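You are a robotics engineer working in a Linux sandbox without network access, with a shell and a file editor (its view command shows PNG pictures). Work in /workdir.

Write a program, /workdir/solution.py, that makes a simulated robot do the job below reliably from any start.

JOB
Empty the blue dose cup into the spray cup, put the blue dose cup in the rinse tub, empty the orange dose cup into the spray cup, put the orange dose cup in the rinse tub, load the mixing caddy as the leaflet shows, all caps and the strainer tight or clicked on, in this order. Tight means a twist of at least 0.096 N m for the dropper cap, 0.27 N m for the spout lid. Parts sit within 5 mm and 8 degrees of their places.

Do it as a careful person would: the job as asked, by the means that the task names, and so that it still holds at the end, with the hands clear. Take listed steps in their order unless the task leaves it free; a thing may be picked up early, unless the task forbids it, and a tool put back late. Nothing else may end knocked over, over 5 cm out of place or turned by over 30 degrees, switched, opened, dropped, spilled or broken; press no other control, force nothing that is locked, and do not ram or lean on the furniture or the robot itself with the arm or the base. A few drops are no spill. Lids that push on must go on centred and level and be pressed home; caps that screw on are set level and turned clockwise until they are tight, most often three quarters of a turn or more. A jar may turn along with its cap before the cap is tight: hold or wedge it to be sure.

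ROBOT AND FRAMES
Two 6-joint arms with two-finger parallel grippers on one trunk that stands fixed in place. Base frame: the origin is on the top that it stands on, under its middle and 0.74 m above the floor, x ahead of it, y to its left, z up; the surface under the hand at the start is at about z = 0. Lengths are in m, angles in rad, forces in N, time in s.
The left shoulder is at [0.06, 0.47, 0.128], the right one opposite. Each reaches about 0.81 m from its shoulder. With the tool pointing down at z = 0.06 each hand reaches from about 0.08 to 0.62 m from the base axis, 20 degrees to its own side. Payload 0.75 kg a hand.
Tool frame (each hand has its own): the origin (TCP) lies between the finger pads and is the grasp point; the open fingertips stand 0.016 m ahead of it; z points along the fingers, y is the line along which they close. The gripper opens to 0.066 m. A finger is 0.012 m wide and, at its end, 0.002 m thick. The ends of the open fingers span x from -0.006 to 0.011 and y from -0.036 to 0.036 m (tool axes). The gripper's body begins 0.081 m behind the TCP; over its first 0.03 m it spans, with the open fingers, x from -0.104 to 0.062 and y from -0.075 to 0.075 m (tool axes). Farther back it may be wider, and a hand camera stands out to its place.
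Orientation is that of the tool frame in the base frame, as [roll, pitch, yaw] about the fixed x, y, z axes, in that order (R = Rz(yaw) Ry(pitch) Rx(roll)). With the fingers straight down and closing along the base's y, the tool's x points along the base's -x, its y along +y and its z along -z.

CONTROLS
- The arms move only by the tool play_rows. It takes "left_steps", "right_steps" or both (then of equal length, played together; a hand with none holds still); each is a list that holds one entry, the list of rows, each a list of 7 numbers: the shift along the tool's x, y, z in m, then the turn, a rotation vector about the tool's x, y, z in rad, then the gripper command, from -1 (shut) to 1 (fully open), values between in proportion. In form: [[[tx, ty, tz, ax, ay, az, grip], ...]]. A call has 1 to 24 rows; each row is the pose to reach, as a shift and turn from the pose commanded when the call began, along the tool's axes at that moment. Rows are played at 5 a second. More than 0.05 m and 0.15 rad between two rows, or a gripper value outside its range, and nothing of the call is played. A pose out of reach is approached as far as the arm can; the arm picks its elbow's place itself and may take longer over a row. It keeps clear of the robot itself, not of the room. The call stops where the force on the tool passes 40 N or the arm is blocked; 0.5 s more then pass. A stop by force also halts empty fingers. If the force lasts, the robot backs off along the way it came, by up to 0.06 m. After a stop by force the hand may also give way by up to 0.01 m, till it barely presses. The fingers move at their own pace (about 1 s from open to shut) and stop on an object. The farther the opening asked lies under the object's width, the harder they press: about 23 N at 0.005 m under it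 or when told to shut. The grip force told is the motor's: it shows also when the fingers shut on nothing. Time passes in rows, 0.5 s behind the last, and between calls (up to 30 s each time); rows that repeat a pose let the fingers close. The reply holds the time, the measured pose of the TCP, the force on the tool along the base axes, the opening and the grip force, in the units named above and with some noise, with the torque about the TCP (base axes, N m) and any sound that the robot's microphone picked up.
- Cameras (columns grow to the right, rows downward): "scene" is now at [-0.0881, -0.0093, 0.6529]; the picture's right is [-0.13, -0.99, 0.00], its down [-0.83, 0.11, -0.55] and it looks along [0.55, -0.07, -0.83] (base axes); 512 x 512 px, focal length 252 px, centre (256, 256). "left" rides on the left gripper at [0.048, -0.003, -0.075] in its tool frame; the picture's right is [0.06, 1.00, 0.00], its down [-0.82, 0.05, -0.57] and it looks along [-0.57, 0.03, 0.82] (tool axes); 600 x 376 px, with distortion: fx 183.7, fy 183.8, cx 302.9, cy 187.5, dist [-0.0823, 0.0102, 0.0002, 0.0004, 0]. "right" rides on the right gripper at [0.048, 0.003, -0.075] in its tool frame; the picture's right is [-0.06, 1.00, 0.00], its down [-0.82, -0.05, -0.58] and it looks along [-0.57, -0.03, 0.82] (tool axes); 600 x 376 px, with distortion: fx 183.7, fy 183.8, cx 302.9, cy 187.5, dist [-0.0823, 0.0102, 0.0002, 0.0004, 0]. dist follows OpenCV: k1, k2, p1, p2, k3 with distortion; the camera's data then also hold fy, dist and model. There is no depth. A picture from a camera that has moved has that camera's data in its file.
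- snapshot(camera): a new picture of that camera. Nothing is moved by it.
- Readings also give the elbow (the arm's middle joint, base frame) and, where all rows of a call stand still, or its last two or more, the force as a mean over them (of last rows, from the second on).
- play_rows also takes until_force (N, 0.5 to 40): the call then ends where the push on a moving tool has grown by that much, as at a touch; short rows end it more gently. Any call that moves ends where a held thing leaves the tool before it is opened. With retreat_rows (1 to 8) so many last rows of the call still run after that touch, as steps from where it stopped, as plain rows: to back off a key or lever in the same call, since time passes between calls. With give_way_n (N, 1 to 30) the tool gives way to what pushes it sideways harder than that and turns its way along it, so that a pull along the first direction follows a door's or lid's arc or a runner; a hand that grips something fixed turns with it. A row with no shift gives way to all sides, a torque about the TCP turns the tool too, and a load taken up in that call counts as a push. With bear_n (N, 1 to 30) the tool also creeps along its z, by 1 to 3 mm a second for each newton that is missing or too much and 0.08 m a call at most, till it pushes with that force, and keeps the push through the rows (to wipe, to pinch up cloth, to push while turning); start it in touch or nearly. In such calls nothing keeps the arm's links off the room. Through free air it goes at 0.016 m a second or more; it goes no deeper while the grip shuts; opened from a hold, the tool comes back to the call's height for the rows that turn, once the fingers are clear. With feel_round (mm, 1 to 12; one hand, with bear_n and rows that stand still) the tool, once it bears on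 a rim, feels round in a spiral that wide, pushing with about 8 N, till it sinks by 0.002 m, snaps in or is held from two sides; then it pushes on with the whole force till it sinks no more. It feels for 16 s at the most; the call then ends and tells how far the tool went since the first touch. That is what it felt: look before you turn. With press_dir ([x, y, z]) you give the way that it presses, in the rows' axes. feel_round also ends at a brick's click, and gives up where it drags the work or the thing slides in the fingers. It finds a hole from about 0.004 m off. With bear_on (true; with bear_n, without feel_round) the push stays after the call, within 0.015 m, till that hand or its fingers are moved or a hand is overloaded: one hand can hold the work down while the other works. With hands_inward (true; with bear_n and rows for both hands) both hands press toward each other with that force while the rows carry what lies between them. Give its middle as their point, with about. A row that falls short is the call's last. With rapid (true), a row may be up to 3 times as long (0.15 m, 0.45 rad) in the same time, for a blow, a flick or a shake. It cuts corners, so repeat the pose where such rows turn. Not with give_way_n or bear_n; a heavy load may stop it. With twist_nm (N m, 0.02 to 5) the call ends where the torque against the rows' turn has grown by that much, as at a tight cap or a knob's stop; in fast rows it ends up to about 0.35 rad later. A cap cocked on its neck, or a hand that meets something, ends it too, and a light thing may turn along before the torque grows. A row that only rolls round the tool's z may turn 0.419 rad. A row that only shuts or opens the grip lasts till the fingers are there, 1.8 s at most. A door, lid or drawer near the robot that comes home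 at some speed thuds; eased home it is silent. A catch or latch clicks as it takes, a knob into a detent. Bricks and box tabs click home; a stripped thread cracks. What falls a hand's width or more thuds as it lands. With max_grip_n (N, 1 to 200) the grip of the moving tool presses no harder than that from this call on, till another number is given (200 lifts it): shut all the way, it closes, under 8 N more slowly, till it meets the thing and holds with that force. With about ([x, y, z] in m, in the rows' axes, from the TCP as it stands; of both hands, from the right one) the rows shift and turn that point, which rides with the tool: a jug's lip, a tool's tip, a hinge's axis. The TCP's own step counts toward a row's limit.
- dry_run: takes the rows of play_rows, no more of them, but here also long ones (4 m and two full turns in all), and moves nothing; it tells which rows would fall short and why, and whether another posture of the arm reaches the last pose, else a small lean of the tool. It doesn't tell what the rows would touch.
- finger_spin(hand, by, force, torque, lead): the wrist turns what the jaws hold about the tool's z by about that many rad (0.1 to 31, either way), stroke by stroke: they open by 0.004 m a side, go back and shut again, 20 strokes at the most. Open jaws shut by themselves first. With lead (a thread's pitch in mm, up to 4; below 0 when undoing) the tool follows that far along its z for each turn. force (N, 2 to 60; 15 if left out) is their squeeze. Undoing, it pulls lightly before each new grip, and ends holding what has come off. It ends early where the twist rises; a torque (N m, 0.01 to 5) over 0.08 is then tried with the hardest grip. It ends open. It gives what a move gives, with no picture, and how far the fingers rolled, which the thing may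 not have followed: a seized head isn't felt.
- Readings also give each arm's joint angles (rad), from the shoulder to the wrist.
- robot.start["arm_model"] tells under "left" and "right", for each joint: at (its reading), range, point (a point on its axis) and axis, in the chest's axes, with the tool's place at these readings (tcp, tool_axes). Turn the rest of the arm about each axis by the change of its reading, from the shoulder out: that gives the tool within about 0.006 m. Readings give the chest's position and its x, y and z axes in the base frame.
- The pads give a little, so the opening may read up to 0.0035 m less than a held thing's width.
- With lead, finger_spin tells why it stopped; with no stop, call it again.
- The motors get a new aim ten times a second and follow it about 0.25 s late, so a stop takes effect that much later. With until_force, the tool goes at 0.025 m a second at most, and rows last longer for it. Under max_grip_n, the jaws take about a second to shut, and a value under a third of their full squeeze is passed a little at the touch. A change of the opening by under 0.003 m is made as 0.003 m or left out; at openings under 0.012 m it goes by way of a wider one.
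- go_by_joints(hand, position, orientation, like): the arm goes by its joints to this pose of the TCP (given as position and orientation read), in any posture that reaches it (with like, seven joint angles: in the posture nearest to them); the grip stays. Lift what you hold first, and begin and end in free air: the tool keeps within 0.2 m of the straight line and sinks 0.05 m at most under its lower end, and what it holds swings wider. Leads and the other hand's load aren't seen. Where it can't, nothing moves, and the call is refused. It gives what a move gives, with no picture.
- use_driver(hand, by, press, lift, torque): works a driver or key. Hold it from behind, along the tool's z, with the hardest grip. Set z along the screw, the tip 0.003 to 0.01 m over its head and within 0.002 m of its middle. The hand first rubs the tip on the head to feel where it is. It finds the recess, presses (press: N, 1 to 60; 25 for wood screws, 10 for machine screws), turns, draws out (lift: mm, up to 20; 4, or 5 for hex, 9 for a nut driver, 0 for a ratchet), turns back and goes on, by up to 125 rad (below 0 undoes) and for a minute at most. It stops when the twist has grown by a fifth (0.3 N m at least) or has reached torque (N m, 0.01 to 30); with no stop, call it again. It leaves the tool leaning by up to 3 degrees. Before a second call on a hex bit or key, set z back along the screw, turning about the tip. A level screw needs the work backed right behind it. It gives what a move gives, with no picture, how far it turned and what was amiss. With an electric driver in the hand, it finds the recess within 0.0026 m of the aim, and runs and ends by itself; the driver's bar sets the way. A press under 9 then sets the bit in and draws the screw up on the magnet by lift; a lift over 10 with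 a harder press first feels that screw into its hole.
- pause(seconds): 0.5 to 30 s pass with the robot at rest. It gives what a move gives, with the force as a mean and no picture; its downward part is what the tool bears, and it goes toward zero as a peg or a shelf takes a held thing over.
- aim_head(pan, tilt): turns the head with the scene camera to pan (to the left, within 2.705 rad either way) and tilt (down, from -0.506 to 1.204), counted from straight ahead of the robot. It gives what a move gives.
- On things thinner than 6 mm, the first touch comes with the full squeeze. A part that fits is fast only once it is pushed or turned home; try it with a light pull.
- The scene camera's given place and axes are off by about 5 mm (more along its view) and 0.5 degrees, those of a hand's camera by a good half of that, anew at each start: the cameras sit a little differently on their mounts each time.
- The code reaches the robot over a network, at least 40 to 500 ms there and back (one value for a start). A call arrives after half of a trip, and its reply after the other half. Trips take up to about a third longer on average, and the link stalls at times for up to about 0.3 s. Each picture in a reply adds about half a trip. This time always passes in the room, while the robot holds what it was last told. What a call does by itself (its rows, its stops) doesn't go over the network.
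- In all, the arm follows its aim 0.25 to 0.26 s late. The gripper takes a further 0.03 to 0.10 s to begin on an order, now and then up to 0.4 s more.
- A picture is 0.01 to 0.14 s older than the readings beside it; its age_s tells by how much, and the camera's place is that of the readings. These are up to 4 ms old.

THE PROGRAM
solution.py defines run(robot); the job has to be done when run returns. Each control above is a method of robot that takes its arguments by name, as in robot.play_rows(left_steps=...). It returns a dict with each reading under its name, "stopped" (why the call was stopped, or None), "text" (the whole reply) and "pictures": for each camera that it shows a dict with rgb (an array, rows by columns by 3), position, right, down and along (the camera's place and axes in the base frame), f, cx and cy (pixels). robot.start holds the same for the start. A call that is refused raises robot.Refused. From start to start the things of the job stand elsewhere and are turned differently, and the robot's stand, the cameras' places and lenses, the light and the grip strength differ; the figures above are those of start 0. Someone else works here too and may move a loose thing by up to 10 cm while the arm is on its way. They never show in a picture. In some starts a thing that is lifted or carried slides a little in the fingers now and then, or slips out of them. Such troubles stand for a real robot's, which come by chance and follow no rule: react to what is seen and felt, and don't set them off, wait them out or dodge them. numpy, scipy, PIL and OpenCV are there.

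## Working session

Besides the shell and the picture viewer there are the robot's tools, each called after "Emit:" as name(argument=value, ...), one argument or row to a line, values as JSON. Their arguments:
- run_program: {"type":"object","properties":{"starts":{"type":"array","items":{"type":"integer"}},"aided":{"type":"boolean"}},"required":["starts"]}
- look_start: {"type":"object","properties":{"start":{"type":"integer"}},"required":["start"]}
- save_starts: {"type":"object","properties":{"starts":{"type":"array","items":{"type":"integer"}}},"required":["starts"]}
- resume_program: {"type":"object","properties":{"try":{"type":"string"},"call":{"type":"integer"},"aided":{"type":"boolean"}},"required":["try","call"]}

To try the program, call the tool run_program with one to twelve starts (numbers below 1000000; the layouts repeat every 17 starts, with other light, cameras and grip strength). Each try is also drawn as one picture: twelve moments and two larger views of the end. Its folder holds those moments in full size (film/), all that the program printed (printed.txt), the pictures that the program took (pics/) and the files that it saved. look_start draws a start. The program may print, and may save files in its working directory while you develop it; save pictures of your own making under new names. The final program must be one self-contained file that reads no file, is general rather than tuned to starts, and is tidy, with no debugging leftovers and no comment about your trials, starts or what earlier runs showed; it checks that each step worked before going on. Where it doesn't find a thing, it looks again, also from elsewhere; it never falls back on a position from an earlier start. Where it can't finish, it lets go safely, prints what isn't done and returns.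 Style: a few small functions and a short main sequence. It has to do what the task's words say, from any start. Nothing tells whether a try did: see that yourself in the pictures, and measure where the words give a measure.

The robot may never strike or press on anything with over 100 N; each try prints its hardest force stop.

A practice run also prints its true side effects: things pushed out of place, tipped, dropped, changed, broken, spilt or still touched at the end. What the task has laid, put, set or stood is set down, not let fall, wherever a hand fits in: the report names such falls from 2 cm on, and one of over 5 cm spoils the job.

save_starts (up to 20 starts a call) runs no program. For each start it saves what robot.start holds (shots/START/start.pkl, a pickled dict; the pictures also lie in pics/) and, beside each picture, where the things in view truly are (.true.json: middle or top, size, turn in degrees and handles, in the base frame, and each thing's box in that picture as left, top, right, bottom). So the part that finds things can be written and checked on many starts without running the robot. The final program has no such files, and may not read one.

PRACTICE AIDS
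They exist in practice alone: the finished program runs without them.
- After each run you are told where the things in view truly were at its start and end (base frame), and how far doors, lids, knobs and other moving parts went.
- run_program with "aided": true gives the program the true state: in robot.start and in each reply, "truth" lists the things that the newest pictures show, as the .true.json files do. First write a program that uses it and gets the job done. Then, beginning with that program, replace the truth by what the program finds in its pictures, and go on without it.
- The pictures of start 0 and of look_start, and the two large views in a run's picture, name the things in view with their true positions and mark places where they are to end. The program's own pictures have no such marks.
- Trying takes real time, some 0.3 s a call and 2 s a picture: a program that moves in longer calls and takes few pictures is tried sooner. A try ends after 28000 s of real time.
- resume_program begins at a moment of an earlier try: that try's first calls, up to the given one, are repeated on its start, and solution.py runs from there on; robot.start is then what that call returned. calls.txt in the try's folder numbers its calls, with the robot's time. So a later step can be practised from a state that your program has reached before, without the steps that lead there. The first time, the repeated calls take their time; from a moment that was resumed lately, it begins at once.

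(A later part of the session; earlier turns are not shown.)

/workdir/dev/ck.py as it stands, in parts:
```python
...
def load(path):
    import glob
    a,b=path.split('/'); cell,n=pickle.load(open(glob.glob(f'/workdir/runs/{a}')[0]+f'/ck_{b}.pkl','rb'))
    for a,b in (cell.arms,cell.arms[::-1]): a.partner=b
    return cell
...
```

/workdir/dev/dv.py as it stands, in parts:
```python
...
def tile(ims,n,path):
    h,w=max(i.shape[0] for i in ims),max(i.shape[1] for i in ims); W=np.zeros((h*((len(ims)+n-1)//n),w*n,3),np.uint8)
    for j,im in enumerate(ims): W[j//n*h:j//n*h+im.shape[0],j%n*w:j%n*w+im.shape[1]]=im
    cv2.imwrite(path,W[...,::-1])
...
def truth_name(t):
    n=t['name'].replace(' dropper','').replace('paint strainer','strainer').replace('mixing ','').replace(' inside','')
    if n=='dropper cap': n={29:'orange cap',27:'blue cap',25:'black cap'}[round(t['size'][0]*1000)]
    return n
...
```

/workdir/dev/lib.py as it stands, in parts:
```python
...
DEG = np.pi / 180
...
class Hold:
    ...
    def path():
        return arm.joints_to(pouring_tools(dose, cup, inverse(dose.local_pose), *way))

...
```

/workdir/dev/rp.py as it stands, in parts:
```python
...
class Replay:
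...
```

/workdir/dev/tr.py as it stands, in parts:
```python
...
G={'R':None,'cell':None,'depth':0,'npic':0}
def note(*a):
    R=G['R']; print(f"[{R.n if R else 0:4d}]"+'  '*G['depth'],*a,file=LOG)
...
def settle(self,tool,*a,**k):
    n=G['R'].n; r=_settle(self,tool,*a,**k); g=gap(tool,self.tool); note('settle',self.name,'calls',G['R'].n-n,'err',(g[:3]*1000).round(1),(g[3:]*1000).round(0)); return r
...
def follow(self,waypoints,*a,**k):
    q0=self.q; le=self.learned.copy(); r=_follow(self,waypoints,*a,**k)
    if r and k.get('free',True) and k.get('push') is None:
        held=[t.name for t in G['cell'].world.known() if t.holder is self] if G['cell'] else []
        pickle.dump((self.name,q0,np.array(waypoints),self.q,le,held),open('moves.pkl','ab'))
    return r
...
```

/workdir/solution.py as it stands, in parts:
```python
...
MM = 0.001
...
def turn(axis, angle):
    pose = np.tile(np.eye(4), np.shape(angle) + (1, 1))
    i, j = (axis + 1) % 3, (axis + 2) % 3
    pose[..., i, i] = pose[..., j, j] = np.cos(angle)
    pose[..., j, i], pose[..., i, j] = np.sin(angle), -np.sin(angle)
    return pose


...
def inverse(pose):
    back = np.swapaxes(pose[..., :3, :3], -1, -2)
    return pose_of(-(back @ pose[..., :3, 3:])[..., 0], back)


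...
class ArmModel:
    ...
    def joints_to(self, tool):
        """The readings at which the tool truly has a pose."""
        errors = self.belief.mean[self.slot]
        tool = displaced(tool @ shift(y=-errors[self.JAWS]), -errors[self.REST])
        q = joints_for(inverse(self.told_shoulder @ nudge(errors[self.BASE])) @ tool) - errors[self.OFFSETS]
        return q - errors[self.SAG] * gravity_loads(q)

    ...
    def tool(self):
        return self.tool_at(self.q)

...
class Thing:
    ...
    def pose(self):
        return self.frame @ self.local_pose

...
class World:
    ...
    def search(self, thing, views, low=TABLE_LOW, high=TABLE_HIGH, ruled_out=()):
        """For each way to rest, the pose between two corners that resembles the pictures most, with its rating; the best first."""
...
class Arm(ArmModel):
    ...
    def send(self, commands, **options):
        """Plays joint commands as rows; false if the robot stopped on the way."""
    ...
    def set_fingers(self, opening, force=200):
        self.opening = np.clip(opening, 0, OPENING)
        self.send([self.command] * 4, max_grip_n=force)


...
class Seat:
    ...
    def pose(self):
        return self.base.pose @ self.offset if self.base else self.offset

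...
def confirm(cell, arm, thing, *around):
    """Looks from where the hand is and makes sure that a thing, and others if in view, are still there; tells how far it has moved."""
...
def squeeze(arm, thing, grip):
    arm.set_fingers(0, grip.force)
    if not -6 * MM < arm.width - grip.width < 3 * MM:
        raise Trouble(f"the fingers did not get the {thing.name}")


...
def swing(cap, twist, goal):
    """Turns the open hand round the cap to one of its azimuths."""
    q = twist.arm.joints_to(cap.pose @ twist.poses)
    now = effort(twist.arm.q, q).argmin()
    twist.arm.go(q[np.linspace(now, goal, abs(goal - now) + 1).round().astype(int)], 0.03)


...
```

```bash
cd /workdir; cd dev; python3 - <<'EOF'
from rp import *
R=Replay('044_start51',0)
def tru(r):
    return {truth_name(x):x for x in r.get('truth') or [] if isinstance(x,dict) and 'name' in x}
for n in list(range(366,384))+list(range(538,556)):
    name,k,r=R.log[n]; T=tru(r)
    who=[a for a in k if a.endswith('steps')] or k.get('hand') or k.get('camera')
    print(n,name,who,len(k[who[0]][0]) if isinstance(who,list) else '',{a:b for a,b in k.items() if a in('twist_nm','max_grip_n')},'tz R %.2f L %.2f'%(r['right_ft_torque'][2],r['left_ft_torque'][2]) if 'right_ft_torque' in r else '','yaw %.1f'%(r['right_orientation'][2]/DEG) if 'right_orientation' in r else '',r.get('right_width'),{n:T[n]['yaw'] for n in('orange cap','reducer','blue cap','gloss') if n in T})
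EOF
```

```text
366 play_rows ['right_steps'] 24 {} tz R -0.01 L 0.03 yaw -47.8 0.0393 {'orange cap': -58.0, 'reducer': -177.0, 'blue cap': 90.0, 'gloss': -56.0}
367 snapshot right  {}   None {'orange cap': -58.0, 'reducer': -177.0, 'blue cap': 90.0, 'gloss': -56.0}
368 play_rows ['right_steps'] 4 {} tz R 0.01 L 0.01 yaw -47.5 0.0393 {'orange cap': -58.0, 'reducer': -177.0, 'blue cap': 90.0, 'gloss': -56.0}
369 play_rows ['right_steps'] 4 {'max_grip_n': 200} tz R 0.04 L 0.04 yaw -47.6 0.0282 {'orange cap': -58.0, 'reducer': -177.0, 'blue cap': 90.0, 'gloss': -56.0}
370 play_rows ['right_steps'] 23 {'twist_nm': 0.17} tz R -0.26 L 0.18 yaw -88.2 0.0282 {'orange cap': -97.0, 'reducer': -177.0, 'blue cap': 90.0, 'gloss': -56.0}
371 go_by_joints right  {} tz R -0.03 L 0.16 yaw -88.2 0.0282 {'orange cap': -97.0, 'reducer': -177.0, 'blue cap': 90.0, 'gloss': -56.0}
372 play_rows ['right_steps'] 4 {} tz R -0.07 L 0.12 yaw -88.2 0.0282 {'orange cap': -97.0, 'reducer': -177.0, 'blue cap': 90.0, 'gloss': -56.0}
373 play_rows ['right_steps'] 4 {'max_grip_n': 200} tz R -0.02 L 0.03 yaw -88.2 0.039 {'orange cap': -97.0, 'reducer': -177.0, 'blue cap': 90.0, 'gloss': -56.0}
374 snapshot right  {}   None {'orange cap': -97.0, 'reducer': -177.0, 'blue cap': 90.0, 'gloss': -56.0}
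375 play_rows ['right_steps'] 12 {} tz R -0.04 L 0.00 yaw -47.4 0.039 {'orange cap': -97.0, 'reducer': -177.0, 'blue cap': 90.0, 'gloss': -56.0}
376 snapshot right  {}   None {'orange cap': -97.0, 'reducer': -177.0, 'blue cap': 90.0, 'gloss': -56.0}
377 play_rows ['right_steps'] 4 {} tz R 0.02 L 0.01 yaw -47.5 0.039 {'orange cap': -97.0, 'reducer': -177.0, 'blue cap': 90.0, 'gloss': -56.0}
378 play_rows ['right_steps'] 4 {'max_grip_n': 200} tz R 0.08 L 0.03 yaw -47.4 0.0279 {'orange cap': -97.0, 'reducer': -177.0, 'blue cap': 90.0, 'gloss': -56.0}
379 play_rows ['right_steps'] 9 {'twist_nm': 0.17} tz R -0.27 L 0.19 yaw -48.8 0.0282 {'orange cap': -96.0, 'reducer': -177.0, 'blue cap': 90.0, 'gloss': -56.0}
380 go_by_joints right  {} tz R -0.02 L 0.00 yaw -48.7 0.0282 {'orange cap': -95.0, 'reducer': -177.0, 'blue cap': 90.0, 'gloss': -56.0}
381 play_rows ['right_steps'] 4 {} tz R -0.08 L 0.04 yaw -48.7 0.0282 {'orange cap': -95.0, 'reducer': -177.0, 'blue cap': 90.0, 'gloss': -56.0}
382 play_rows ['right_steps'] 4 {'max_grip_n': 200} tz R -0.02 L -0.05 yaw -48.7 0.039 {'orange cap': -96.0, 'reducer': -177.0, 'blue cap': 90.0, 'gloss': -56.0}
383 snapshot right  {}   None {'orange cap': -96.0, 'reducer': -177.0, 'blue cap': 90.0, 'gloss': -56.0}
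538 snapshot right  {}   None {'orange cap': -95.0, 'reducer': -177.0, 'blue cap': -66.0, 'gloss': -56.0}
539 play_rows ['right_steps'] 12 {} tz R -0.01 L -0.05 yaw -127.7 0.0369 {'orange cap': -95.0, 'reducer': -177.0, 'blue cap': -66.0, 'gloss': -56.0}
540 snapshot right  {}   None {'orange cap': -95.0, 'reducer': -177.0, 'blue cap': -66.0, 'gloss': -56.0}
541 play_rows ['right_steps'] 4 {} tz R 0.01 L -0.03 yaw -127.6 0.0369 {'orange cap': -95.0, 'reducer': -177.0, 'blue cap': -66.0, 'gloss': -56.0}
542 play_rows ['right_steps'] 4 {'max_grip_n': 200} tz R -0.03 L 0.02 yaw -127.7 0.0264 {'orange cap': -95.0, 'reducer': -177.0, 'blue cap': -66.0, 'gloss': -56.0}
543 play_rows ['right_steps'] 9 {'twist_nm': 0.17} tz R -0.22 L 0.19 yaw -129.4 0.0261 {'orange cap': -95.0, 'reducer': -177.0, 'blue cap': -63.0, 'gloss': -56.0}
544 go_by_joints right  {} tz R -0.02 L -0.03 yaw -129.4 0.0261 {'orange cap': -95.0, 'reducer': -177.0, 'blue cap': -63.0, 'gloss': -56.0}
545 play_rows ['right_steps'] 4 {} tz R -0.03 L -0.01 yaw -129.4 0.0261 {'orange cap': -95.0, 'reducer': -177.0, 'blue cap': -63.0, 'gloss': -56.0}
546 play_rows ['right_steps'] 4 {'max_grip_n': 200} tz R 0.00 L -0.03 yaw -129.3 0.0372 {'orange cap': -95.0, 'reducer': -177.0, 'blue cap': -63.0, 'gloss': -56.0}
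547 snapshot right  {}   None {'orange cap': -95.0, 'reducer': -177.0, 'blue cap': -63.0, 'gloss': -56.0}
548 play_rows ['right_steps'] 14 {} tz R -0.03 L -0.05 yaw -177.2 0.0372 {'orange cap': -95.0, 'reducer': -177.0, 'blue cap': -63.0, 'gloss': -56.0}
549 play_rows ['right_steps'] 4 {} tz R -0.03 L -0.02 yaw -177.2 0.0372 {'orange cap': -95.0, 'reducer': -177.0, 'blue cap': -63.0, 'gloss': -56.0}
550 play_rows ['right_steps'] 4 {'max_grip_n': 200} tz R -0.01 L -0.03 yaw -177.2 0.0372 {'orange cap': -95.0, 'reducer': -177.0, 'blue cap': -63.0, 'gloss': -56.0}
551 play_rows ['right_steps'] 8 {} tz R 0.02 L -0.01 yaw -177.3 0.0372 {'orange cap': -95.0, 'reducer': -177.0, 'blue cap': -63.0, 'gloss': -56.0}
552 snapshot right  {}   None {'orange cap': -95.0, 'reducer': -177.0, 'blue cap': -63.0, 'gloss': -56.0}
553 play_rows ['right_steps'] 18 {} tz R 0.00 L 0.00 yaw -180.0 0.0372 {'orange cap': -95.0, 'reducer': -177.0, 'blue cap': -63.0, 'gloss': -56.0}
554 go_by_joints left  {} tz R -0.02 L -0.23 yaw -180.0 0.0372 {'orange cap': -95.0, 'reducer': -177.0, 'blue cap': -63.0, 'gloss': -56.0}
555 play_rows ['left_steps'] 4 {} tz R 0.05 L -0.16 yaw -180.0 0.0372 {'orange cap': -95.0, 'reducer': -177.0, 'blue cap': -63.0, 'gloss': -56.0}
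```

```bash
cd /workdir/dev; export OMP_NUM_THREADS=1; cat > exp_tw.py <<'EOF'
# dev: torque against angle of a cap after it was tightened
import full
from tr import *
_st=lib.stroke; S={'n':0}
def probe(cell,cap,twist,angles):
    arm=twist.arm; R=G['R']; mid=len(twist.poses)//2
    lib.swing(cap,twist,mid); lib.confirm(cell,arm,cap); arm.settle(cap.pose@twist.poses[mid],1.2*MM); lib.squeeze(arm,cap,twist.grip)
    P=cap.pose; hold=inverse(P)@arm.tool; c0=arm.command; q0=arm.q; t0=arm.tool
    for a in angles:
        q=arm.joints_to(P@turn(Z,a*DEG)@hold)
        arm.send([c0+q-q0]*4); r=arm.reply; T=R.truth
        h=Rotation.from_matrix(arm.tool[:3,:3]@t0[:3,:3].T).as_rotvec()[2]/DEG
        note('PROBE',cap.name,'cmd %.1f hand %.1f'%(a,h),'rel',(T[cap.name]['yaw']-T[cap.base.name]['yaw'])%360,'jar',T[cap.base.name]['yaw'],'tz %.2f %.2f'%(r[arm.name+'_ft_torque'][2],r[arm.partner.name+'_ft_torque'][2]),r['stopped'] or '')
    arm.follow([arm.q],free=False); arm.set_fingers(twist.grip.opening)
def stroke(cell,cap,twist,*a):
    r=_st(cell,cap,twist,*a); S['n']=(S['n']+1)*r
    if S['n']==2:
        S['n']=0
        if full.START%2: seq=np.r_[0:27:1.5,27:-13:-1.5]
        else: seq=np.r_[0:-9:-1.,-9:24:1.5,24:-10:-1.5]
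        probe(cell,cap,twist,seq)
    return r
lib.stroke=stroke
run=full.run
EOF
echo '{"keep_views":0,"steps":{"*":[5,9,13,14]}}' > cfg.json; printf "import sys\nsys.path.insert(0,'/workdir/dev')\nfrom exp_tw import run\n" > ../solution.py
```

```text
(no output)
```

Emit:
run_program(
  starts=[58,61],
  aided=true,
)

```text
start 58: the program ran to its end; ended at 1267 s after 551 calls; force stops 0; side effects: none; picture: runs/046_start58/film.png
truly, at the start (base frame, m): blue dose cup middle [0.383, 0.274, 0.03], turned -16.0 degrees; spray cup middle [0.287, 0.316, 0.049], turned -54.0 degrees; rinse tub inside top [0.309, 0.422, 0.004], turned -86.0 degrees; orange dose cup middle [0.078, 0.328, 0.022], turned -22.0 degrees; mixing caddy middle [0.336, 0.0, 0.016], turned -90.0 degrees; reducer dropper middle [0.465, -0.134, 0.074], turned 28.0 degrees; gloss dropper middle [0.333, -0.278, 0.067], turned -90.0 degrees; paint dropper middle [0.283, -0.38, 0.049], turned 37.0 degrees; dropper cap middle [0.472, 0.059, 0.01], turned 53.0 degrees; dropper cap middle [0.245, -0.195, 0.018], turned 90.0 degrees; dropper cap middle [0.164, -0.152, 0.01], turned 158.0 degrees; spout lid middle [0.049, 0.167, 0.017], turned 6.0 degrees; paint strainer middle [0.483, 0.243, 0.007], turned -94.0 degrees; dust cap middle [0.19, 0.097, 0.014], turned 159.0 degrees; polishing cloth middle [0.338, -0.524, 0.017], its own corners [[0.346, -0.533, 0.001], [0.391, -0.439, 0.001], [0.364, -0.452, 0.034], [0.264, -0.656, 0.001]], 26% lying open; cup board middle [0.336, 0.25, 0.004], turned -90.0 degrees
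truly, at the end (base frame, m): blue dose cup middle [0.383, 0.274, 0.03], turned -16.0 degrees; spray cup middle [0.298, 0.0, 0.049], turned -55.0 degrees; rinse tub inside top [0.309, 0.422, 0.004], turned -86.0 degrees; orange dose cup middle [0.078, 0.328, 0.022], turned -22.0 degrees; mixing caddy middle [0.336, 0.0, 0.016], turned -90.0 degrees; reducer dropper middle [0.465, -0.134, 0.074], turned 28.0 degrees; gloss dropper middle [0.375, -0.006, 0.067], turned -74.0 degrees; paint dropper middle [0.283, -0.38, 0.049], turned 37.0 degrees; dropper cap middle [0.472, 0.059, 0.01], turned 53.0 degrees; dropper cap middle [0.375, -0.006, 0.12], turned -116.0 degrees; dropper cap middle [0.164, -0.152, 0.01], turned 158.0 degrees; spout lid middle [0.298, 0.0, 0.097], turned 17.0 degrees; paint strainer middle [0.483, 0.243, 0.007], turned -94.0 degrees; dust cap middle [0.17, 0.152, 0.014], turned 168.0 degrees; polishing cloth middle [0.338, -0.524, 0.017], its own corners [[0.346, -0.533, 0.001], [0.391, -0.439, 0.001], [0.364, -0.452, 0.034], [0.264, -0.656, 0.001]], 26% lying open; rinse tub middle [0.309, 0.422, 0.011], turned -86.0 degrees
DONE 24
real 739 cpu 129 calls 548

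start 61: the program ran to its end; ended at 1186 s after 545 calls; force stops 0; side effects: none; picture: runs/046_start61/film.png
truly, at the start (base frame, m): blue dose cup middle [0.439, 0.059, 0.022], turned -101.0 degrees; spray cup middle [0.243, 0.152, 0.049], turned 12.0 degrees; rinse tub inside top [0.264, 0.374, 0.004], turned -92.0 degrees; orange dose cup middle [0.109, 0.166, 0.022], turned 114.0 degrees; mixing caddy middle [0.297, -0.037, 0.016], turned -88.0 degrees; reducer dropper middle [0.368, -0.299, 0.082], turned 57.0 degrees; gloss dropper middle [0.297, -0.327, 0.067], turned -94.0 degrees; paint dropper middle [0.065, -0.313, 0.049], turned 170.0 degrees; dropper cap middle [0.206, -0.303, 0.018], turned 31.0 degrees; dropper cap middle [0.215, -0.238, 0.018], turned 86.0 degrees; dropper cap middle [0.455, 0.005, 0.01], turned -14.0 degrees; spout lid middle [0.138, 0.053, 0.017], turned 76.0 degrees; paint strainer middle [0.297, 0.281, 0.015], turned 4.0 degrees; dust cap middle [0.133, 0.234, 0.018], turned -65.0 degrees; polishing cloth middle [0.288, -0.574, 0.017], its own corners [[0.296, -0.583, 0.001], [0.341, -0.489, 0.001], [0.314, -0.502, 0.034], [0.214, -0.706, 0.001]], 26% lying open; cup board middle [0.275, 0.21, 0.004], turned -85.0 degrees
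truly, at the end (base frame, m): blue dose cup middle [0.439, 0.059, 0.022], turned -101.0 degrees; spray cup middle [0.257, -0.039, 0.049], turned 26.0 degrees; rinse tub inside top [0.264, 0.374, 0.004], turned -92.0 degrees; orange dose cup middle [0.109, 0.166, 0.022], turned 114.0 degrees; mixing caddy middle [0.296, -0.037, 0.016], turned -88.0 degrees; reducer dropper middle [0.368, -0.299, 0.082], turned 57.0 degrees; gloss dropper middle [0.333, -0.042, 0.067], turned -66.0 degrees; paint dropper middle [0.065, -0.313, 0.049], turned 170.0 degrees; dropper cap middle [0.206, -0.303, 0.018], turned 31.0 degrees; dropper cap middle [0.333, -0.042, 0.12], turned -84.0 degrees; dropper cap middle [0.455, 0.005, 0.01], turned -14.0 degrees; spout lid middle [0.257, -0.039, 0.097], turned 51.0 degrees; dust cap middle [0.133, 0.234, 0.018], turned -65.0 degrees; polishing cloth middle [0.288, -0.574, 0.017], its own corners [[0.296, -0.583, 0.001], [0.341, -0.489, 0.001], [0.314, -0.502, 0.034], [0.214, -0.706, 0.001]], 26% lying open; rinse tub middle [0.264, 0.374, 0.011], turned -92.0 degrees; bottle board middle [0.303, -0.289, 0.004], turned -94.0 degrees
DONE 24
real 691 cpu 133 calls 545
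```

```bash
cd /workdir; cp bak/solution_045.py solution.py; for s in 58 61; do echo == $s; grep -E "stroke|PROBE" runs/046_start$s/out.txt | python3 -c "
import sys,re,ast
row=[]
for l in sys.stdin:
    m=re.search(r'stroke (\d+) .* resisted (\w+) .* tilt \S+ (\(.*?\)) (\(.*\))',l)
    if m:
        if row: print(' '.join(row)); row=[]
        c,j=ast.literal_eval(m.group(3)),ast.literal_eval(m.group(4)); print('stroke',m.group(2),(c[1]-j[1])%360,end='; ')
    else:
        m=re.search(r'cmd (\S+) hand (\S+) rel (\S+) jar (\S+) tz (\S+) (\S+)',l); row.append('[%s %s %d %s]'%(m[1],m[2],float(m[3]),m[5].replace('0.','.')))
print(' '.join(row))
"; done
```

```text
== 58
stroke False 58.0; stroke False 338.0; stroke False 258.0; stroke False 179.0; stroke False 100.0; stroke False 20.0; stroke True 318.0; stroke True 320.0; [0.0 0.0 320 .02] [-1.0 -0.4 320 .23] [-2.0 -0.9 319 .24] [-3.0 -2.3 318 .12] [-4.0 -2.9 317 .17] [-5.0 -3.9 317 .30] [-6.0 -4.9 317 .30] [-7.0 -5.9 317 .28] [-8.0 -7.1 317 .23] [-9.0 -7.8 317 .34] [-7.5 -7.8 317 .04] [-6.0 -7.0 318 -.23] [-4.5 -5.6 319 -.22] [-3.0 -3.9 321 -.27] [-1.5 -2.3 323 -.22] [0.0 -0.9 324 -.23] [1.5 0.7 326 -.22] [3.0 1.8 327 -.17] [4.5 3.8 329 -.12] [6.0 5.1 330 -.14] [7.5 6.7 332 -.14] [9.0 8.5 333 -.15] [10.5 9.9 335 -.10] [12.0 11.2 336 -.10] [13.5 12.9 338 -.09] [15.0 14.6 340 -.11] [16.5 15.8 341 -.09] [18.0 17.5 342 -.05] [19.5 18.8 344 -.06] [21.0 20.7 346 -.04] [22.5 22.0 347 -.05] [24.0 23.3 348 -.03] [22.5 22.6 348 .01] [21.0 20.9 346 .07] [19.5 19.6 345 .06] [18.0 18.2 343 .10] [16.5 16.8 342 .07] [15.0 15.1 340 .06] [13.5 13.6 339 .09] [12.0 12.1 338 .08] [10.5 10.6 336 .07] [9.0 9.3 335 .11] [7.5 7.6 333 .08] [6.0 6.6 332 .11] [4.5 4.8 330 .18] [3.0 3.5 329 .15] [1.5 2.3 328 .19] [0.0 0.7 326 .16] [-1.5 -0.5 325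 .20] [-3.0 -2.3 323 .18] [-4.5 -3.6 322 .19] [-6.0 -5.5 321 .26] [-7.5 -6.5 319 .26] [-9.0 -8.1 318 .28]
stroke False 12.0; stroke False 312.0; stroke False 252.0; stroke False 191.0; stroke False 131.0; stroke True 83.0; stroke True 77.0; [0.0 0.0 77 .06] [-1.0 -0.1 77 .14] [-2.0 -0.2 77 .39] [-3.0 -0.4 77 .57] [-4.0 -1.8 76 .54] [-5.0 -2.7 75 .58] [-6.0 -3.7 74 .55] [-7.0 -4.7 73 .51] [-8.0 -5.6 72 .57] [-9.0 -6.4 71 .62] [-7.5 -6.4 71 .32] [-6.0 -6.3 71 -.02] [-4.5 -5.8 72 -.36] [-3.0 -4.8 72 -.47] [-1.5 -3.8 72 -.57] [0.0 -2.2 73 -.58] [1.5 -0.8 75 -.54] [3.0 0.8 76 -.56] [4.5 2.3 78 -.54] [6.0 4.1 80 -.49] [7.5 5.6 81 -.42] [9.0 7.2 82 -.46] [10.5 8.9 83 -.42] [12.0 10.3 85 -.38] [13.5 12.1 87 -.35] [15.0 13.6 88 -.31] [16.5 15.4 90 -.25] [18.0 16.7 91 -.31] [19.5 18.8 93 -.20] [21.0 20.0 95 -.17] [22.5 21.8 96 -.13] [24.0 23.5 98 -.12] [22.5 23.3 98 .09] [21.0 21.8 96 .10] [19.5 20.3 95 .17] [18.0 19.2 94 .22] [16.5 17.4 92 .22] [15.0 16.5 91 .30] [13.5 14.8 89 .34] [12.0 13.5 88 .34] [10.5 12.2 87 .37] [9.0 10.6 86 .41] [7.5 9.0 85 .39] [6.0 7.7 83 .42] [4.5 6.4 82 .51] [3.0 5.2 81 .53] [1.5 3.6 79 .52] [0.0 2.8 79 .55] [-1.5 0.8 77 .61] [-3.0 -0.6 75 .53] [-4.5 -2.0 74 .58] [-6.0 -3.6 72 .61] [-7.5 -4.4 71 .66] [-9.0 -5.5 71 .76]
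== 61
stroke False 82.0; stroke False 2.0; stroke False 283.0; stroke False 203.0; stroke False 123.0; stroke False 43.0; stroke False 342.0; stroke True 343.0; stroke True 343.0; [0.0 0.1 343 .02] [1.5 0.9 344 -.23] [3.0 2.4 345 -.16] [4.5 3.6 346 -.20] [6.0 5.3 348 -.26] [7.5 6.7 349 -.21] [9.0 8.5 351 -.21] [10.5 9.8 352 -.18] [12.0 11.2 354 -.18] [13.5 12.8 355 -.19] [15.0 14.4 356 -.17] [16.5 15.8 358 -.14] [18.0 17.5 359 -.18] [19.5 19.1 0 -.14] [21.0 20.8 2 -.12] [22.5 22.5 4 -.14] [24.0 23.8 5 -.10] [25.5 25.4 6 -.13] [27.0 26.7 8 -.12] [25.5 26.0 7 .06] [24.0 24.3 5 .16] [22.5 23.2 4 .15] [21.0 21.2 2 .16] [19.5 20.0 1 .16] [18.0 18.6 0 .16] [16.5 17.0 358 .16] [15.0 15.5 357 .15] [13.5 14.1 356 .14] [12.0 12.6 354 .15] [10.5 11.2 353 .19] [9.0 9.5 352 .20] [7.5 8.2 351 .17] [6.0 6.7 350 .17] [4.5 5.2 349 .23] [3.0 3.7 350 .18] [1.5 2.0 350 .14] [0.0 0.8 350 .16] [-1.5 -0.6 349 .22] [-3.0 -2.1 347 .25] [-4.5 -4.0 346 .22] [-6.0 -4.9 345 .21] [-7.5 -6.9 342 .18] [-9.0 -7.9 342 .29] [-10.5 -9.2 343 .31] [-12.0 -10.4 343 .34]
stroke False 320.0; stroke False 260.0; stroke False 201.0; stroke False 141.0; stroke False 81.0; stroke True 29.0; stroke True 28.0; [0.0 -0.0 28 -.01] [1.5 0.1 28 -.23] [3.0 0.6 29 -.45] [4.5 2.3 30 -.48] [6.0 4.0 32 -.43] [7.5 5.6 33 -.41] [9.0 7.1 35 -.39] [10.5 8.9 37 -.36] [12.0 10.3 38 -.33] [13.5 12.0 40 -.29] [15.0 13.9 42 -.21] [16.5 15.4 43 -.25] [18.0 17.0 45 -.21] [19.5 18.5 46 -.13] [21.0 20.0 48 -.13] [22.5 22.1 50 -.09] [24.0 23.6 51 -.06] [25.5 24.6 52 -.09] [27.0 26.2 54 -.09] [25.5 25.7 54 .07] [24.0 24.1 52 .06] [22.5 23.2 51 .12] [21.0 21.6 49 .09] [19.5 20.1 48 .10] [18.0 18.5 46 .13] [16.5 17.3 45 .18] [15.0 16.0 44 .19] [13.5 14.4 42 .24] [12.0 13.0 41 .24] [10.5 11.6 39 .28] [9.0 10.2 38 .31] [7.5 8.7 37 .34] [6.0 7.2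 35 .31] [4.5 5.9 35 .32] [3.0 4.4 33 .35] [1.5 3.0 33 .39] [0.0 1.6 32 .41] [-1.5 0.3 31 .41] [-3.0 -1.4 30 .37] [-4.5 -2.7 30 .47] [-6.0 -4.3 29 .44] [-7.5 -5.6 28 .48] [-9.0 -6.8 27 .55] [-10.5 -8.5 25 .55] [-12.0 -9.5 24 .57]
```

```bash
cd /workdir/dev; export OMP_NUM_THREADS=1; cat > endv.py <<'EOF'
# the last pictures of the dose cups in each try of a run
import sys,glob,os,cv2,numpy as np
from dv import tile
ims=[]
for d in sorted(glob.glob(f'/workdir/runs/{sys.argv[1]}_start*')):
    fs=sorted(glob.glob(d+'/pics/*.png'),key=lambda f:int(os.path.basename(f).split('_')[0]))
    for f in fs[-3::2]:
        im=cv2.imread(f)[...,::-1]; im=cv2.resize(im[40:250,195:405],(260,260),interpolation=cv2.INTER_CUBIC).copy()
        cv2.putText(im,d.split('start')[1],(4,18),0,.6,(255,255,0),2); ims.append(im)
tile(ims,6,'/tmp/a.png')
EOF
python3 endv.py 045; python3 - <<'EOF'
from rp import *
for d in sorted(glob.glob('/workdir/runs/044_start*')):
    log=pickle.load(open(d+'/log.pkl','rb')); S=[(n,r['text'].partition('heard:')[2].split('\n')[0].strip()[:30]) for n,(a,k,r) in enumerate(log) if 'heard:' in r.get('text','')]
    z=[x['centre'][2] for a,k,r in log for x in r.get('truth') or [] if isinstance(x,dict) and x.get('name')=='paint strainer'][-1]
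    cell,_=pickle.load(open(d+'/ck_14.pkl','rb')); c0,_=pickle.load(open(d+'/ck_0.pkl','rb')); i=cell.world['spray cup'].slot[6]
    print(d[-7:],'strainer z',z,'rise %.1f'%(1000*(cell.world.belief.mean[i]-c0.world.belief.mean[i])),S)
EOF
```

```text
start51 strainer z 0.111 rise 8.1 [(964, 'snap'), (1005, 'snap')]
start52 strainer z 0.111 rise 7.9 [(970, 'snap'), (1013, 'snap')]
start54 strainer z 0.111 rise 7.9 [(883, 'snap'), (931, 'snap')]
start55 strainer z 0.111 rise 8.0 [(1034, 'snap'), (1137, 'snap')]
start56 strainer z 0.111 rise 7.9 [(973, 'snap'), (1012, 'snap')]
start57 strainer z 0.111 rise 8.0 [(1085, 'snap'), (1135, 'snap')]
start58 strainer z 0.111 rise 7.8 [(888, 'snap'), (930, 'snap')]
start59 strainer z 0.111 rise -5.0 [(944, 'snap'), (991, 'snap')]
start60 strainer z 0.111 rise 8.1 [(968, 'snap'), (1012, 'snap')]
start63 strainer z 0.111 rise 7.7 [(1059, 'snap'), (1104, 'snap')]
start64 strainer z 0.112 rise 7.8 [(916, 'snap'), (953, 'snap')]
start67 strainer z 0.111 rise 8.2 [(1031, 'snap'), (1135, 'snap')]
```

View /tmp/a.png

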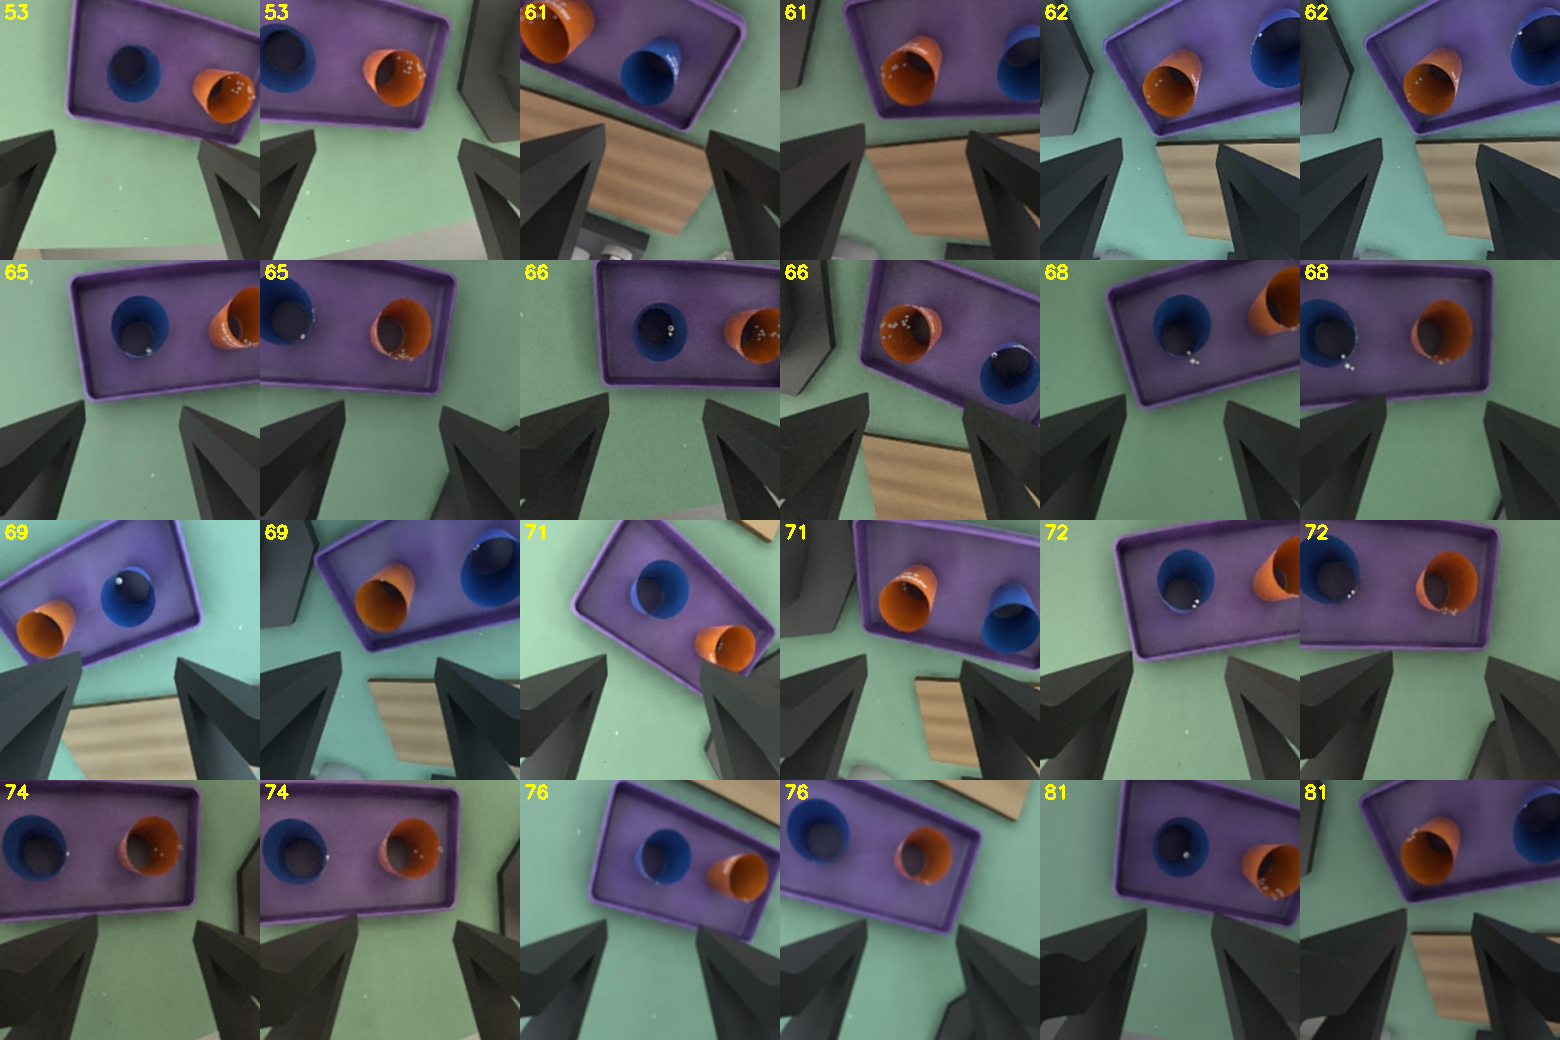

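```bash
cd /workdir; cmp solution.py bak/solution_045.py && echo same; wc -l solution.py; ls; ls dev | head -80; cat dev/cfg.json; cat dev/x4.py
```

```text
same
2321 solution.py
bak
dev
pics
runs
shots
solution.py
src
start0
view
D.pkl
P0.pkl
W0.pkl
X.pkl
__pycache__
a1.py
a2.py
a3.py
a4.py
a5.py
a6.py
a7.py
b1.py
b2.py
b3.py
b4.py
b5.py
bs1.py
bs2.py
bs3.py
bs4.py
build.py
c1.py
c2.py
c3.py
c4.py
c5.py
cad0.py
cands.pkl
cap1.py
cfg.json
ck.py
d1.py
d2.py
d3.py
d4.py
dv.py
e1.py
e10.py
e11.py
e12.py
e2.py
e3.py
e4.py
e5.py
e6.py
e7.py
e8.py
e9.py
ed.py
edit1.py
edit2.py
edit3.py
endv.py
exp_tw.py
f1.py
full.py
g1.py
g2.py
g3.py
h1.py
kin0.py
l1.py
l10.py
l2.py
l3.py
l4.py
l5.py
l6.py
l7.py
l8.py
l9.py
lay.py
leaf.pkl
lg.sh
lib.py
lint.py
m1.py
m2.py
m3.py
{"keep_views":0,"steps":{"*":[5,9,13,14]}}
from rp import *
run=sys.argv[1]
_l=Cell.look; ims=[]
def look(self,camera,*f,**k):
    sh=_l(self,camera,*f,**k); t=self.world['spray cup']; b=self.world.belief; i=t.slot[6]
    if t in sh:
        print(self.robot.n,camera.name,'%.2f level %.1f +- %.1f'%(sh[t],1000*b.mean[i],1000*b.covariance[i,i]**.5),'dist %.2f'%norm(self.view.eye-t.middle))
        ims.append(overlay(self.world,self.view,crop=(t.middle,t.shape.reach*1.3,400)))
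    return sh
Cell.look=look
for step in map(int,sys.argv[2].split(',')):
    cell,R=resume(run,step); print('step',step)
    try: attempt(cell,*cell.steps[0][1:])
    except (End,Trouble) as e: print(e)
tile(ims[-12:],4,'/tmp/a.png')
```

```bash
cd /workdir/dev; export OMP_NUM_THREADS=1; cat lg.sh; ls ../runs | tail -30; ls ../runs/044_start59 | head -40; grep -n -i -E "step|slip|level|trouble|spray" ../runs/044_start59/printed.txt | cut -c1-170 | head -90
```

```text
#!/bin/bash
# lg.sh RUN_startS from to [exclude regex]
awk -v a=$2 -v b=$3 '{n=substr($0,2,4)+0} /^\[/{if(n>=a&&n<=b)print}' /workdir/runs/$1/out.txt | grep -vE "would fall short|every row is in reach|CHECK|TEXT stopped|${4:-settle|fingers}" | sed -E 's/; the commanded.*//; s/dtool \[[^]]*\]//; s/  +/ /g; s/stopped in row/row/' | cut -c1-${W:-190}
043_start46
043_start48
043_start49
043_start50
044_start51
044_start52
044_start54
044_start55
044_start56
044_start57
044_start58
044_start59
044_start60
044_start63
044_start64
044_start67
045_start53
045_start61
045_start62
045_start65
045_start66
045_start68
045_start69
045_start71
045_start72
045_start74
045_start76
045_start81
046_start58
046_start61
calls.txt
ck_0.pkl
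ck_1.pkl
ck_10.pkl
ck_11.pkl
ck_12.pkl
ck_13.pkl
ck_14.pkl
ck_15.pkl
ck_16.pkl
ck_17.pkl
ck_18.pkl
ck_19.pkl
ck_2.pkl
ck_20.pkl
ck_21.pkl
ck_22.pkl
ck_23.pkl
ck_3.pkl
ck_4.pkl
ck_5.pkl
ck_6.pkl
ck_7.pkl
ck_8.pkl
ck_9.pkl
ck_end.pkl
film
film.png
log.pkl
moves.pkl
out.txt
ov
pics
printed.txt
solution.py
```

```bash
cd /workdir; cat src/p9_job.py
```

```text
# ---------------------------------------------------------------- the job

TRIES = 6


def height_over_floor(world, thing):
    skin = carry(thing.pose, thing.shape.skin)
    return (skin[:, Z] - world.floor_under(skin)).min()


def park(cell, thing):
    """Puts a held thing down by touch, on a free seat if it can get there."""
    world, arm = cell.world, thing.holder
    with suppress(Trouble):
        seat = turned_seat(world, arm, thing, stopover(world, thing, 0)[0])
        travel(world, arm, arm.joints_to(tool_for(thing, seat, 0.025)))
    height = height_over_floor(world, thing) + 5 * MM
    with suppress(Trouble):
        lower(thing, Seat(None, shift(z=-height) @ thing.pose, height))
    with suppress(Trouble):
        let_go(cell, thing)
    thing.doubted = True
    with suppress(Trouble):
        find(cell, thing)


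def recover(cell, keep_load):
    """Frees the hands from what they touch and takes them out of the way, with a load that they still have or after parking it."""
    world = cell.world
    for arm in sorted(cell.arms, key=lambda arm: -arm.tool[2, 3]):
        load = world.load_of(arm)
        if load and arm.width < 0.6 * arm.grip.width:
            load.put(shift(z=-height_over_floor(world, load)) @ load.pose, spread(4 * MM, 2 * MM, 3 * DEG, 0))
            load.doubted, load = True, None
        with suppress(Trouble):
            if load and keep_load:
                load.loosen(SLIDE_SPREAD)
                raised = arm.joints_to(shift(z=0.04) @ arm.tool)
                travel(world, arm, *(raised * (share, 1, 1, 1, 1, 1) for share in (0.4, 0.7, 1)))
                cell.look(arm, load)
            elif not load and room(world, arm, arm.q) < 0.01:
                back_off(arm, max(arm.width + 0.014, arm.opening))
    cell.rest()
    for arm in cell.arms:
        if world.load_of(arm) and not keep_load:
            park(cell, world.load_of(arm))


def review(cell, needed):
    """Looks for the things that a step needs if they are in doubt, and for all others that pictures did not bear out."""
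    for thing in list(cell.world.things.values()):
        if thing in needed and not thing.known or thing.doubted and not thing.holder:
            try:
                find(cell, thing)
            except Trouble:
                if thing in needed:
                    raise
    cell.rest()


def attempt(cell, action, *arguments):
    """Does a step; after a mishap it frees the hands, looks where the things are, and tries again."""
    things = [item.base if isinstance(item, Seat) else item for item in arguments]
    for failures in range(TRIES):
        cell.world.whim = max(failures - 1, 0)
        try:
            if failures:
                recover(cell, keep_load=failures % 3)
            review(cell, things)
            return action(cell, *arguments)
        except (Trouble, cell.robot.Refused) as trouble:
            reason = trouble
            for thing in things:
                thing.doubted = True
    raise Trouble(reason)


def steps_of_job(world):
    """The steps in their order, each as its words, an action and the action's arguments."""
    cup, caddy, tub = world["spray cup"], world["caddy"], world["rinse tub"]
    seats = {name: Seat(caddy, shift(x, y, floor), caddy.shape.height - floor) for name, (x, y, _, floor) in HOLES.items()}
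    seats.update({name: Seat(tub, shift(x, 0, FLOOR_HEIGHTS[tub.name])) for name, x in zip(DOSE_CUPS, (0.035, -0.035))})

    def placing(name, action=put):
        return f"{action.__name__} the {name} in the {seats[name].base.name}", action, world[name], seats[name]

    for name in DOSE_CUPS:
        yield f"empty the {name}", empty, world[name], cup, seats[name]
        yield placing(name)
    for jars in BOTTLES, [cup.name]:
        yield from map(placing, jars)
        for name in jars:
            yield f"screw the {THREADS[name].cap} on the {name}", close, world[name], world[THREADS[name].cap]
            yield placing(name, keep)
    spout = SHAPES["capped spray cup"].height
    yield "click the strainer in", click_on, world["strainer"], Seat(cup, shift(z=spout - 8.5 * MM), 8.5 * MM)
    yield "click the dust cap on", click_on, world["dust cap"], Seat(cup, shift(z=spout - 9 * MM), 18 * MM)
    yield from (placing(name, keep) for name in seats)


def run(robot):
    cell = Cell(robot)
    steps = list(steps_of_job(cell.world))
    try:
        survey(cell)
        while steps:
            attempt(cell, *steps[0][1:])
            steps.pop(0)
    except (Trouble, robot.Refused) as trouble:
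        with suppress(robot.Refused):
            recover(cell, keep_load=False)
        print(f"Giving up, as {trouble}. Not done: " + "; ".join(step[0] for step in steps))
    cell.rest()
```

```bash
cd /workdir/dev; export OMP_NUM_THREADS=1; grep -n -i -E "CHECK|trouble" ../runs/044_start59/out.txt | cut -c1-200 | head -60; timeout 500 python3 x4.py 044_start59 13 2>&1 | tail -30
```

```text
105:[ 104] CHECKPOINT 0 call 104
121:[ 134] CHECKPOINT 1 call 134
131:[ 145] CHECKPOINT 2 call 145
148:[ 169] CHECKPOINT 3 call 169
164:[ 183]   TROUBLE the orange dose cup is not where it was
172:[ 189] CHECKPOINT 4 call 189
192:[ 219] CHECKPOINT 5 call 219
212:[ 247] CHECKPOINT 6 call 247
234:[ 280] CHECKPOINT 7 call 280
319:[ 404] CHECKPOINT 8 call 404
327:[ 410] CHECKPOINT 9 call 410
418:[ 541] CHECKPOINT 10 call 541
426:[ 546] CHECKPOINT 11 call 546
554:[ 713] CHECKPOINT 12 call 713
562:[ 718] CHECKPOINT 13 call 718
575:[ 728]   TROUBLE the right arm was stopped: stopped in row 5 (right hand): the held thing left the tool; the commanded pose is now the measured one
607:[ 774] CHECKPOINT 14 call 774
701:[ 900] CHECKPOINT 15 call 900
709:[ 905] CHECKPOINT 16 call 905
734:[ 947] CHECKPOINT 17 call 947
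759:[ 994] CHECKPOINT 18 call 994
767:[1000] CHECKPOINT 19 call 1000
775:[1005] CHECKPOINT 20 call 1005
783:[1010] CHECKPOINT 21 call 1010
792:[1016] CHECKPOINT 22 call 1016
800:[1021] CHECKPOINT 23 call 1021
809:[1026] CHECKPOINT end call 1026
step 13
720 right 0.96 level 6.8 +- 0.1 dist 0.17
722 right 0.89 level 6.8 +- 0.1 dist 0.14
727 right 0.87 level 6.8 +- 0.1 dist 0.12
732 right 0.95 level 6.8 +- 0.1 dist 0.35
734 right 0.85 level 6.8 +- 0.1 dist 0.36
739 right 0.81 level 6.8 +- 0.1 dist 0.31
742 right 0.92 level 6.8 +- 0.1 dist 0.16
746 right 0.94 level 6.8 +- 0.0 dist 0.14
752 right 0.85 level 6.8 +- 0.0 dist 0.12
755 right 0.83 level 6.8 +- 0.0 dist 0.12
761 left 0.84 level 6.8 +- 0.0 dist 0.17
771 right 0.92 level 6.8 +- 0.0 dist 0.16
```

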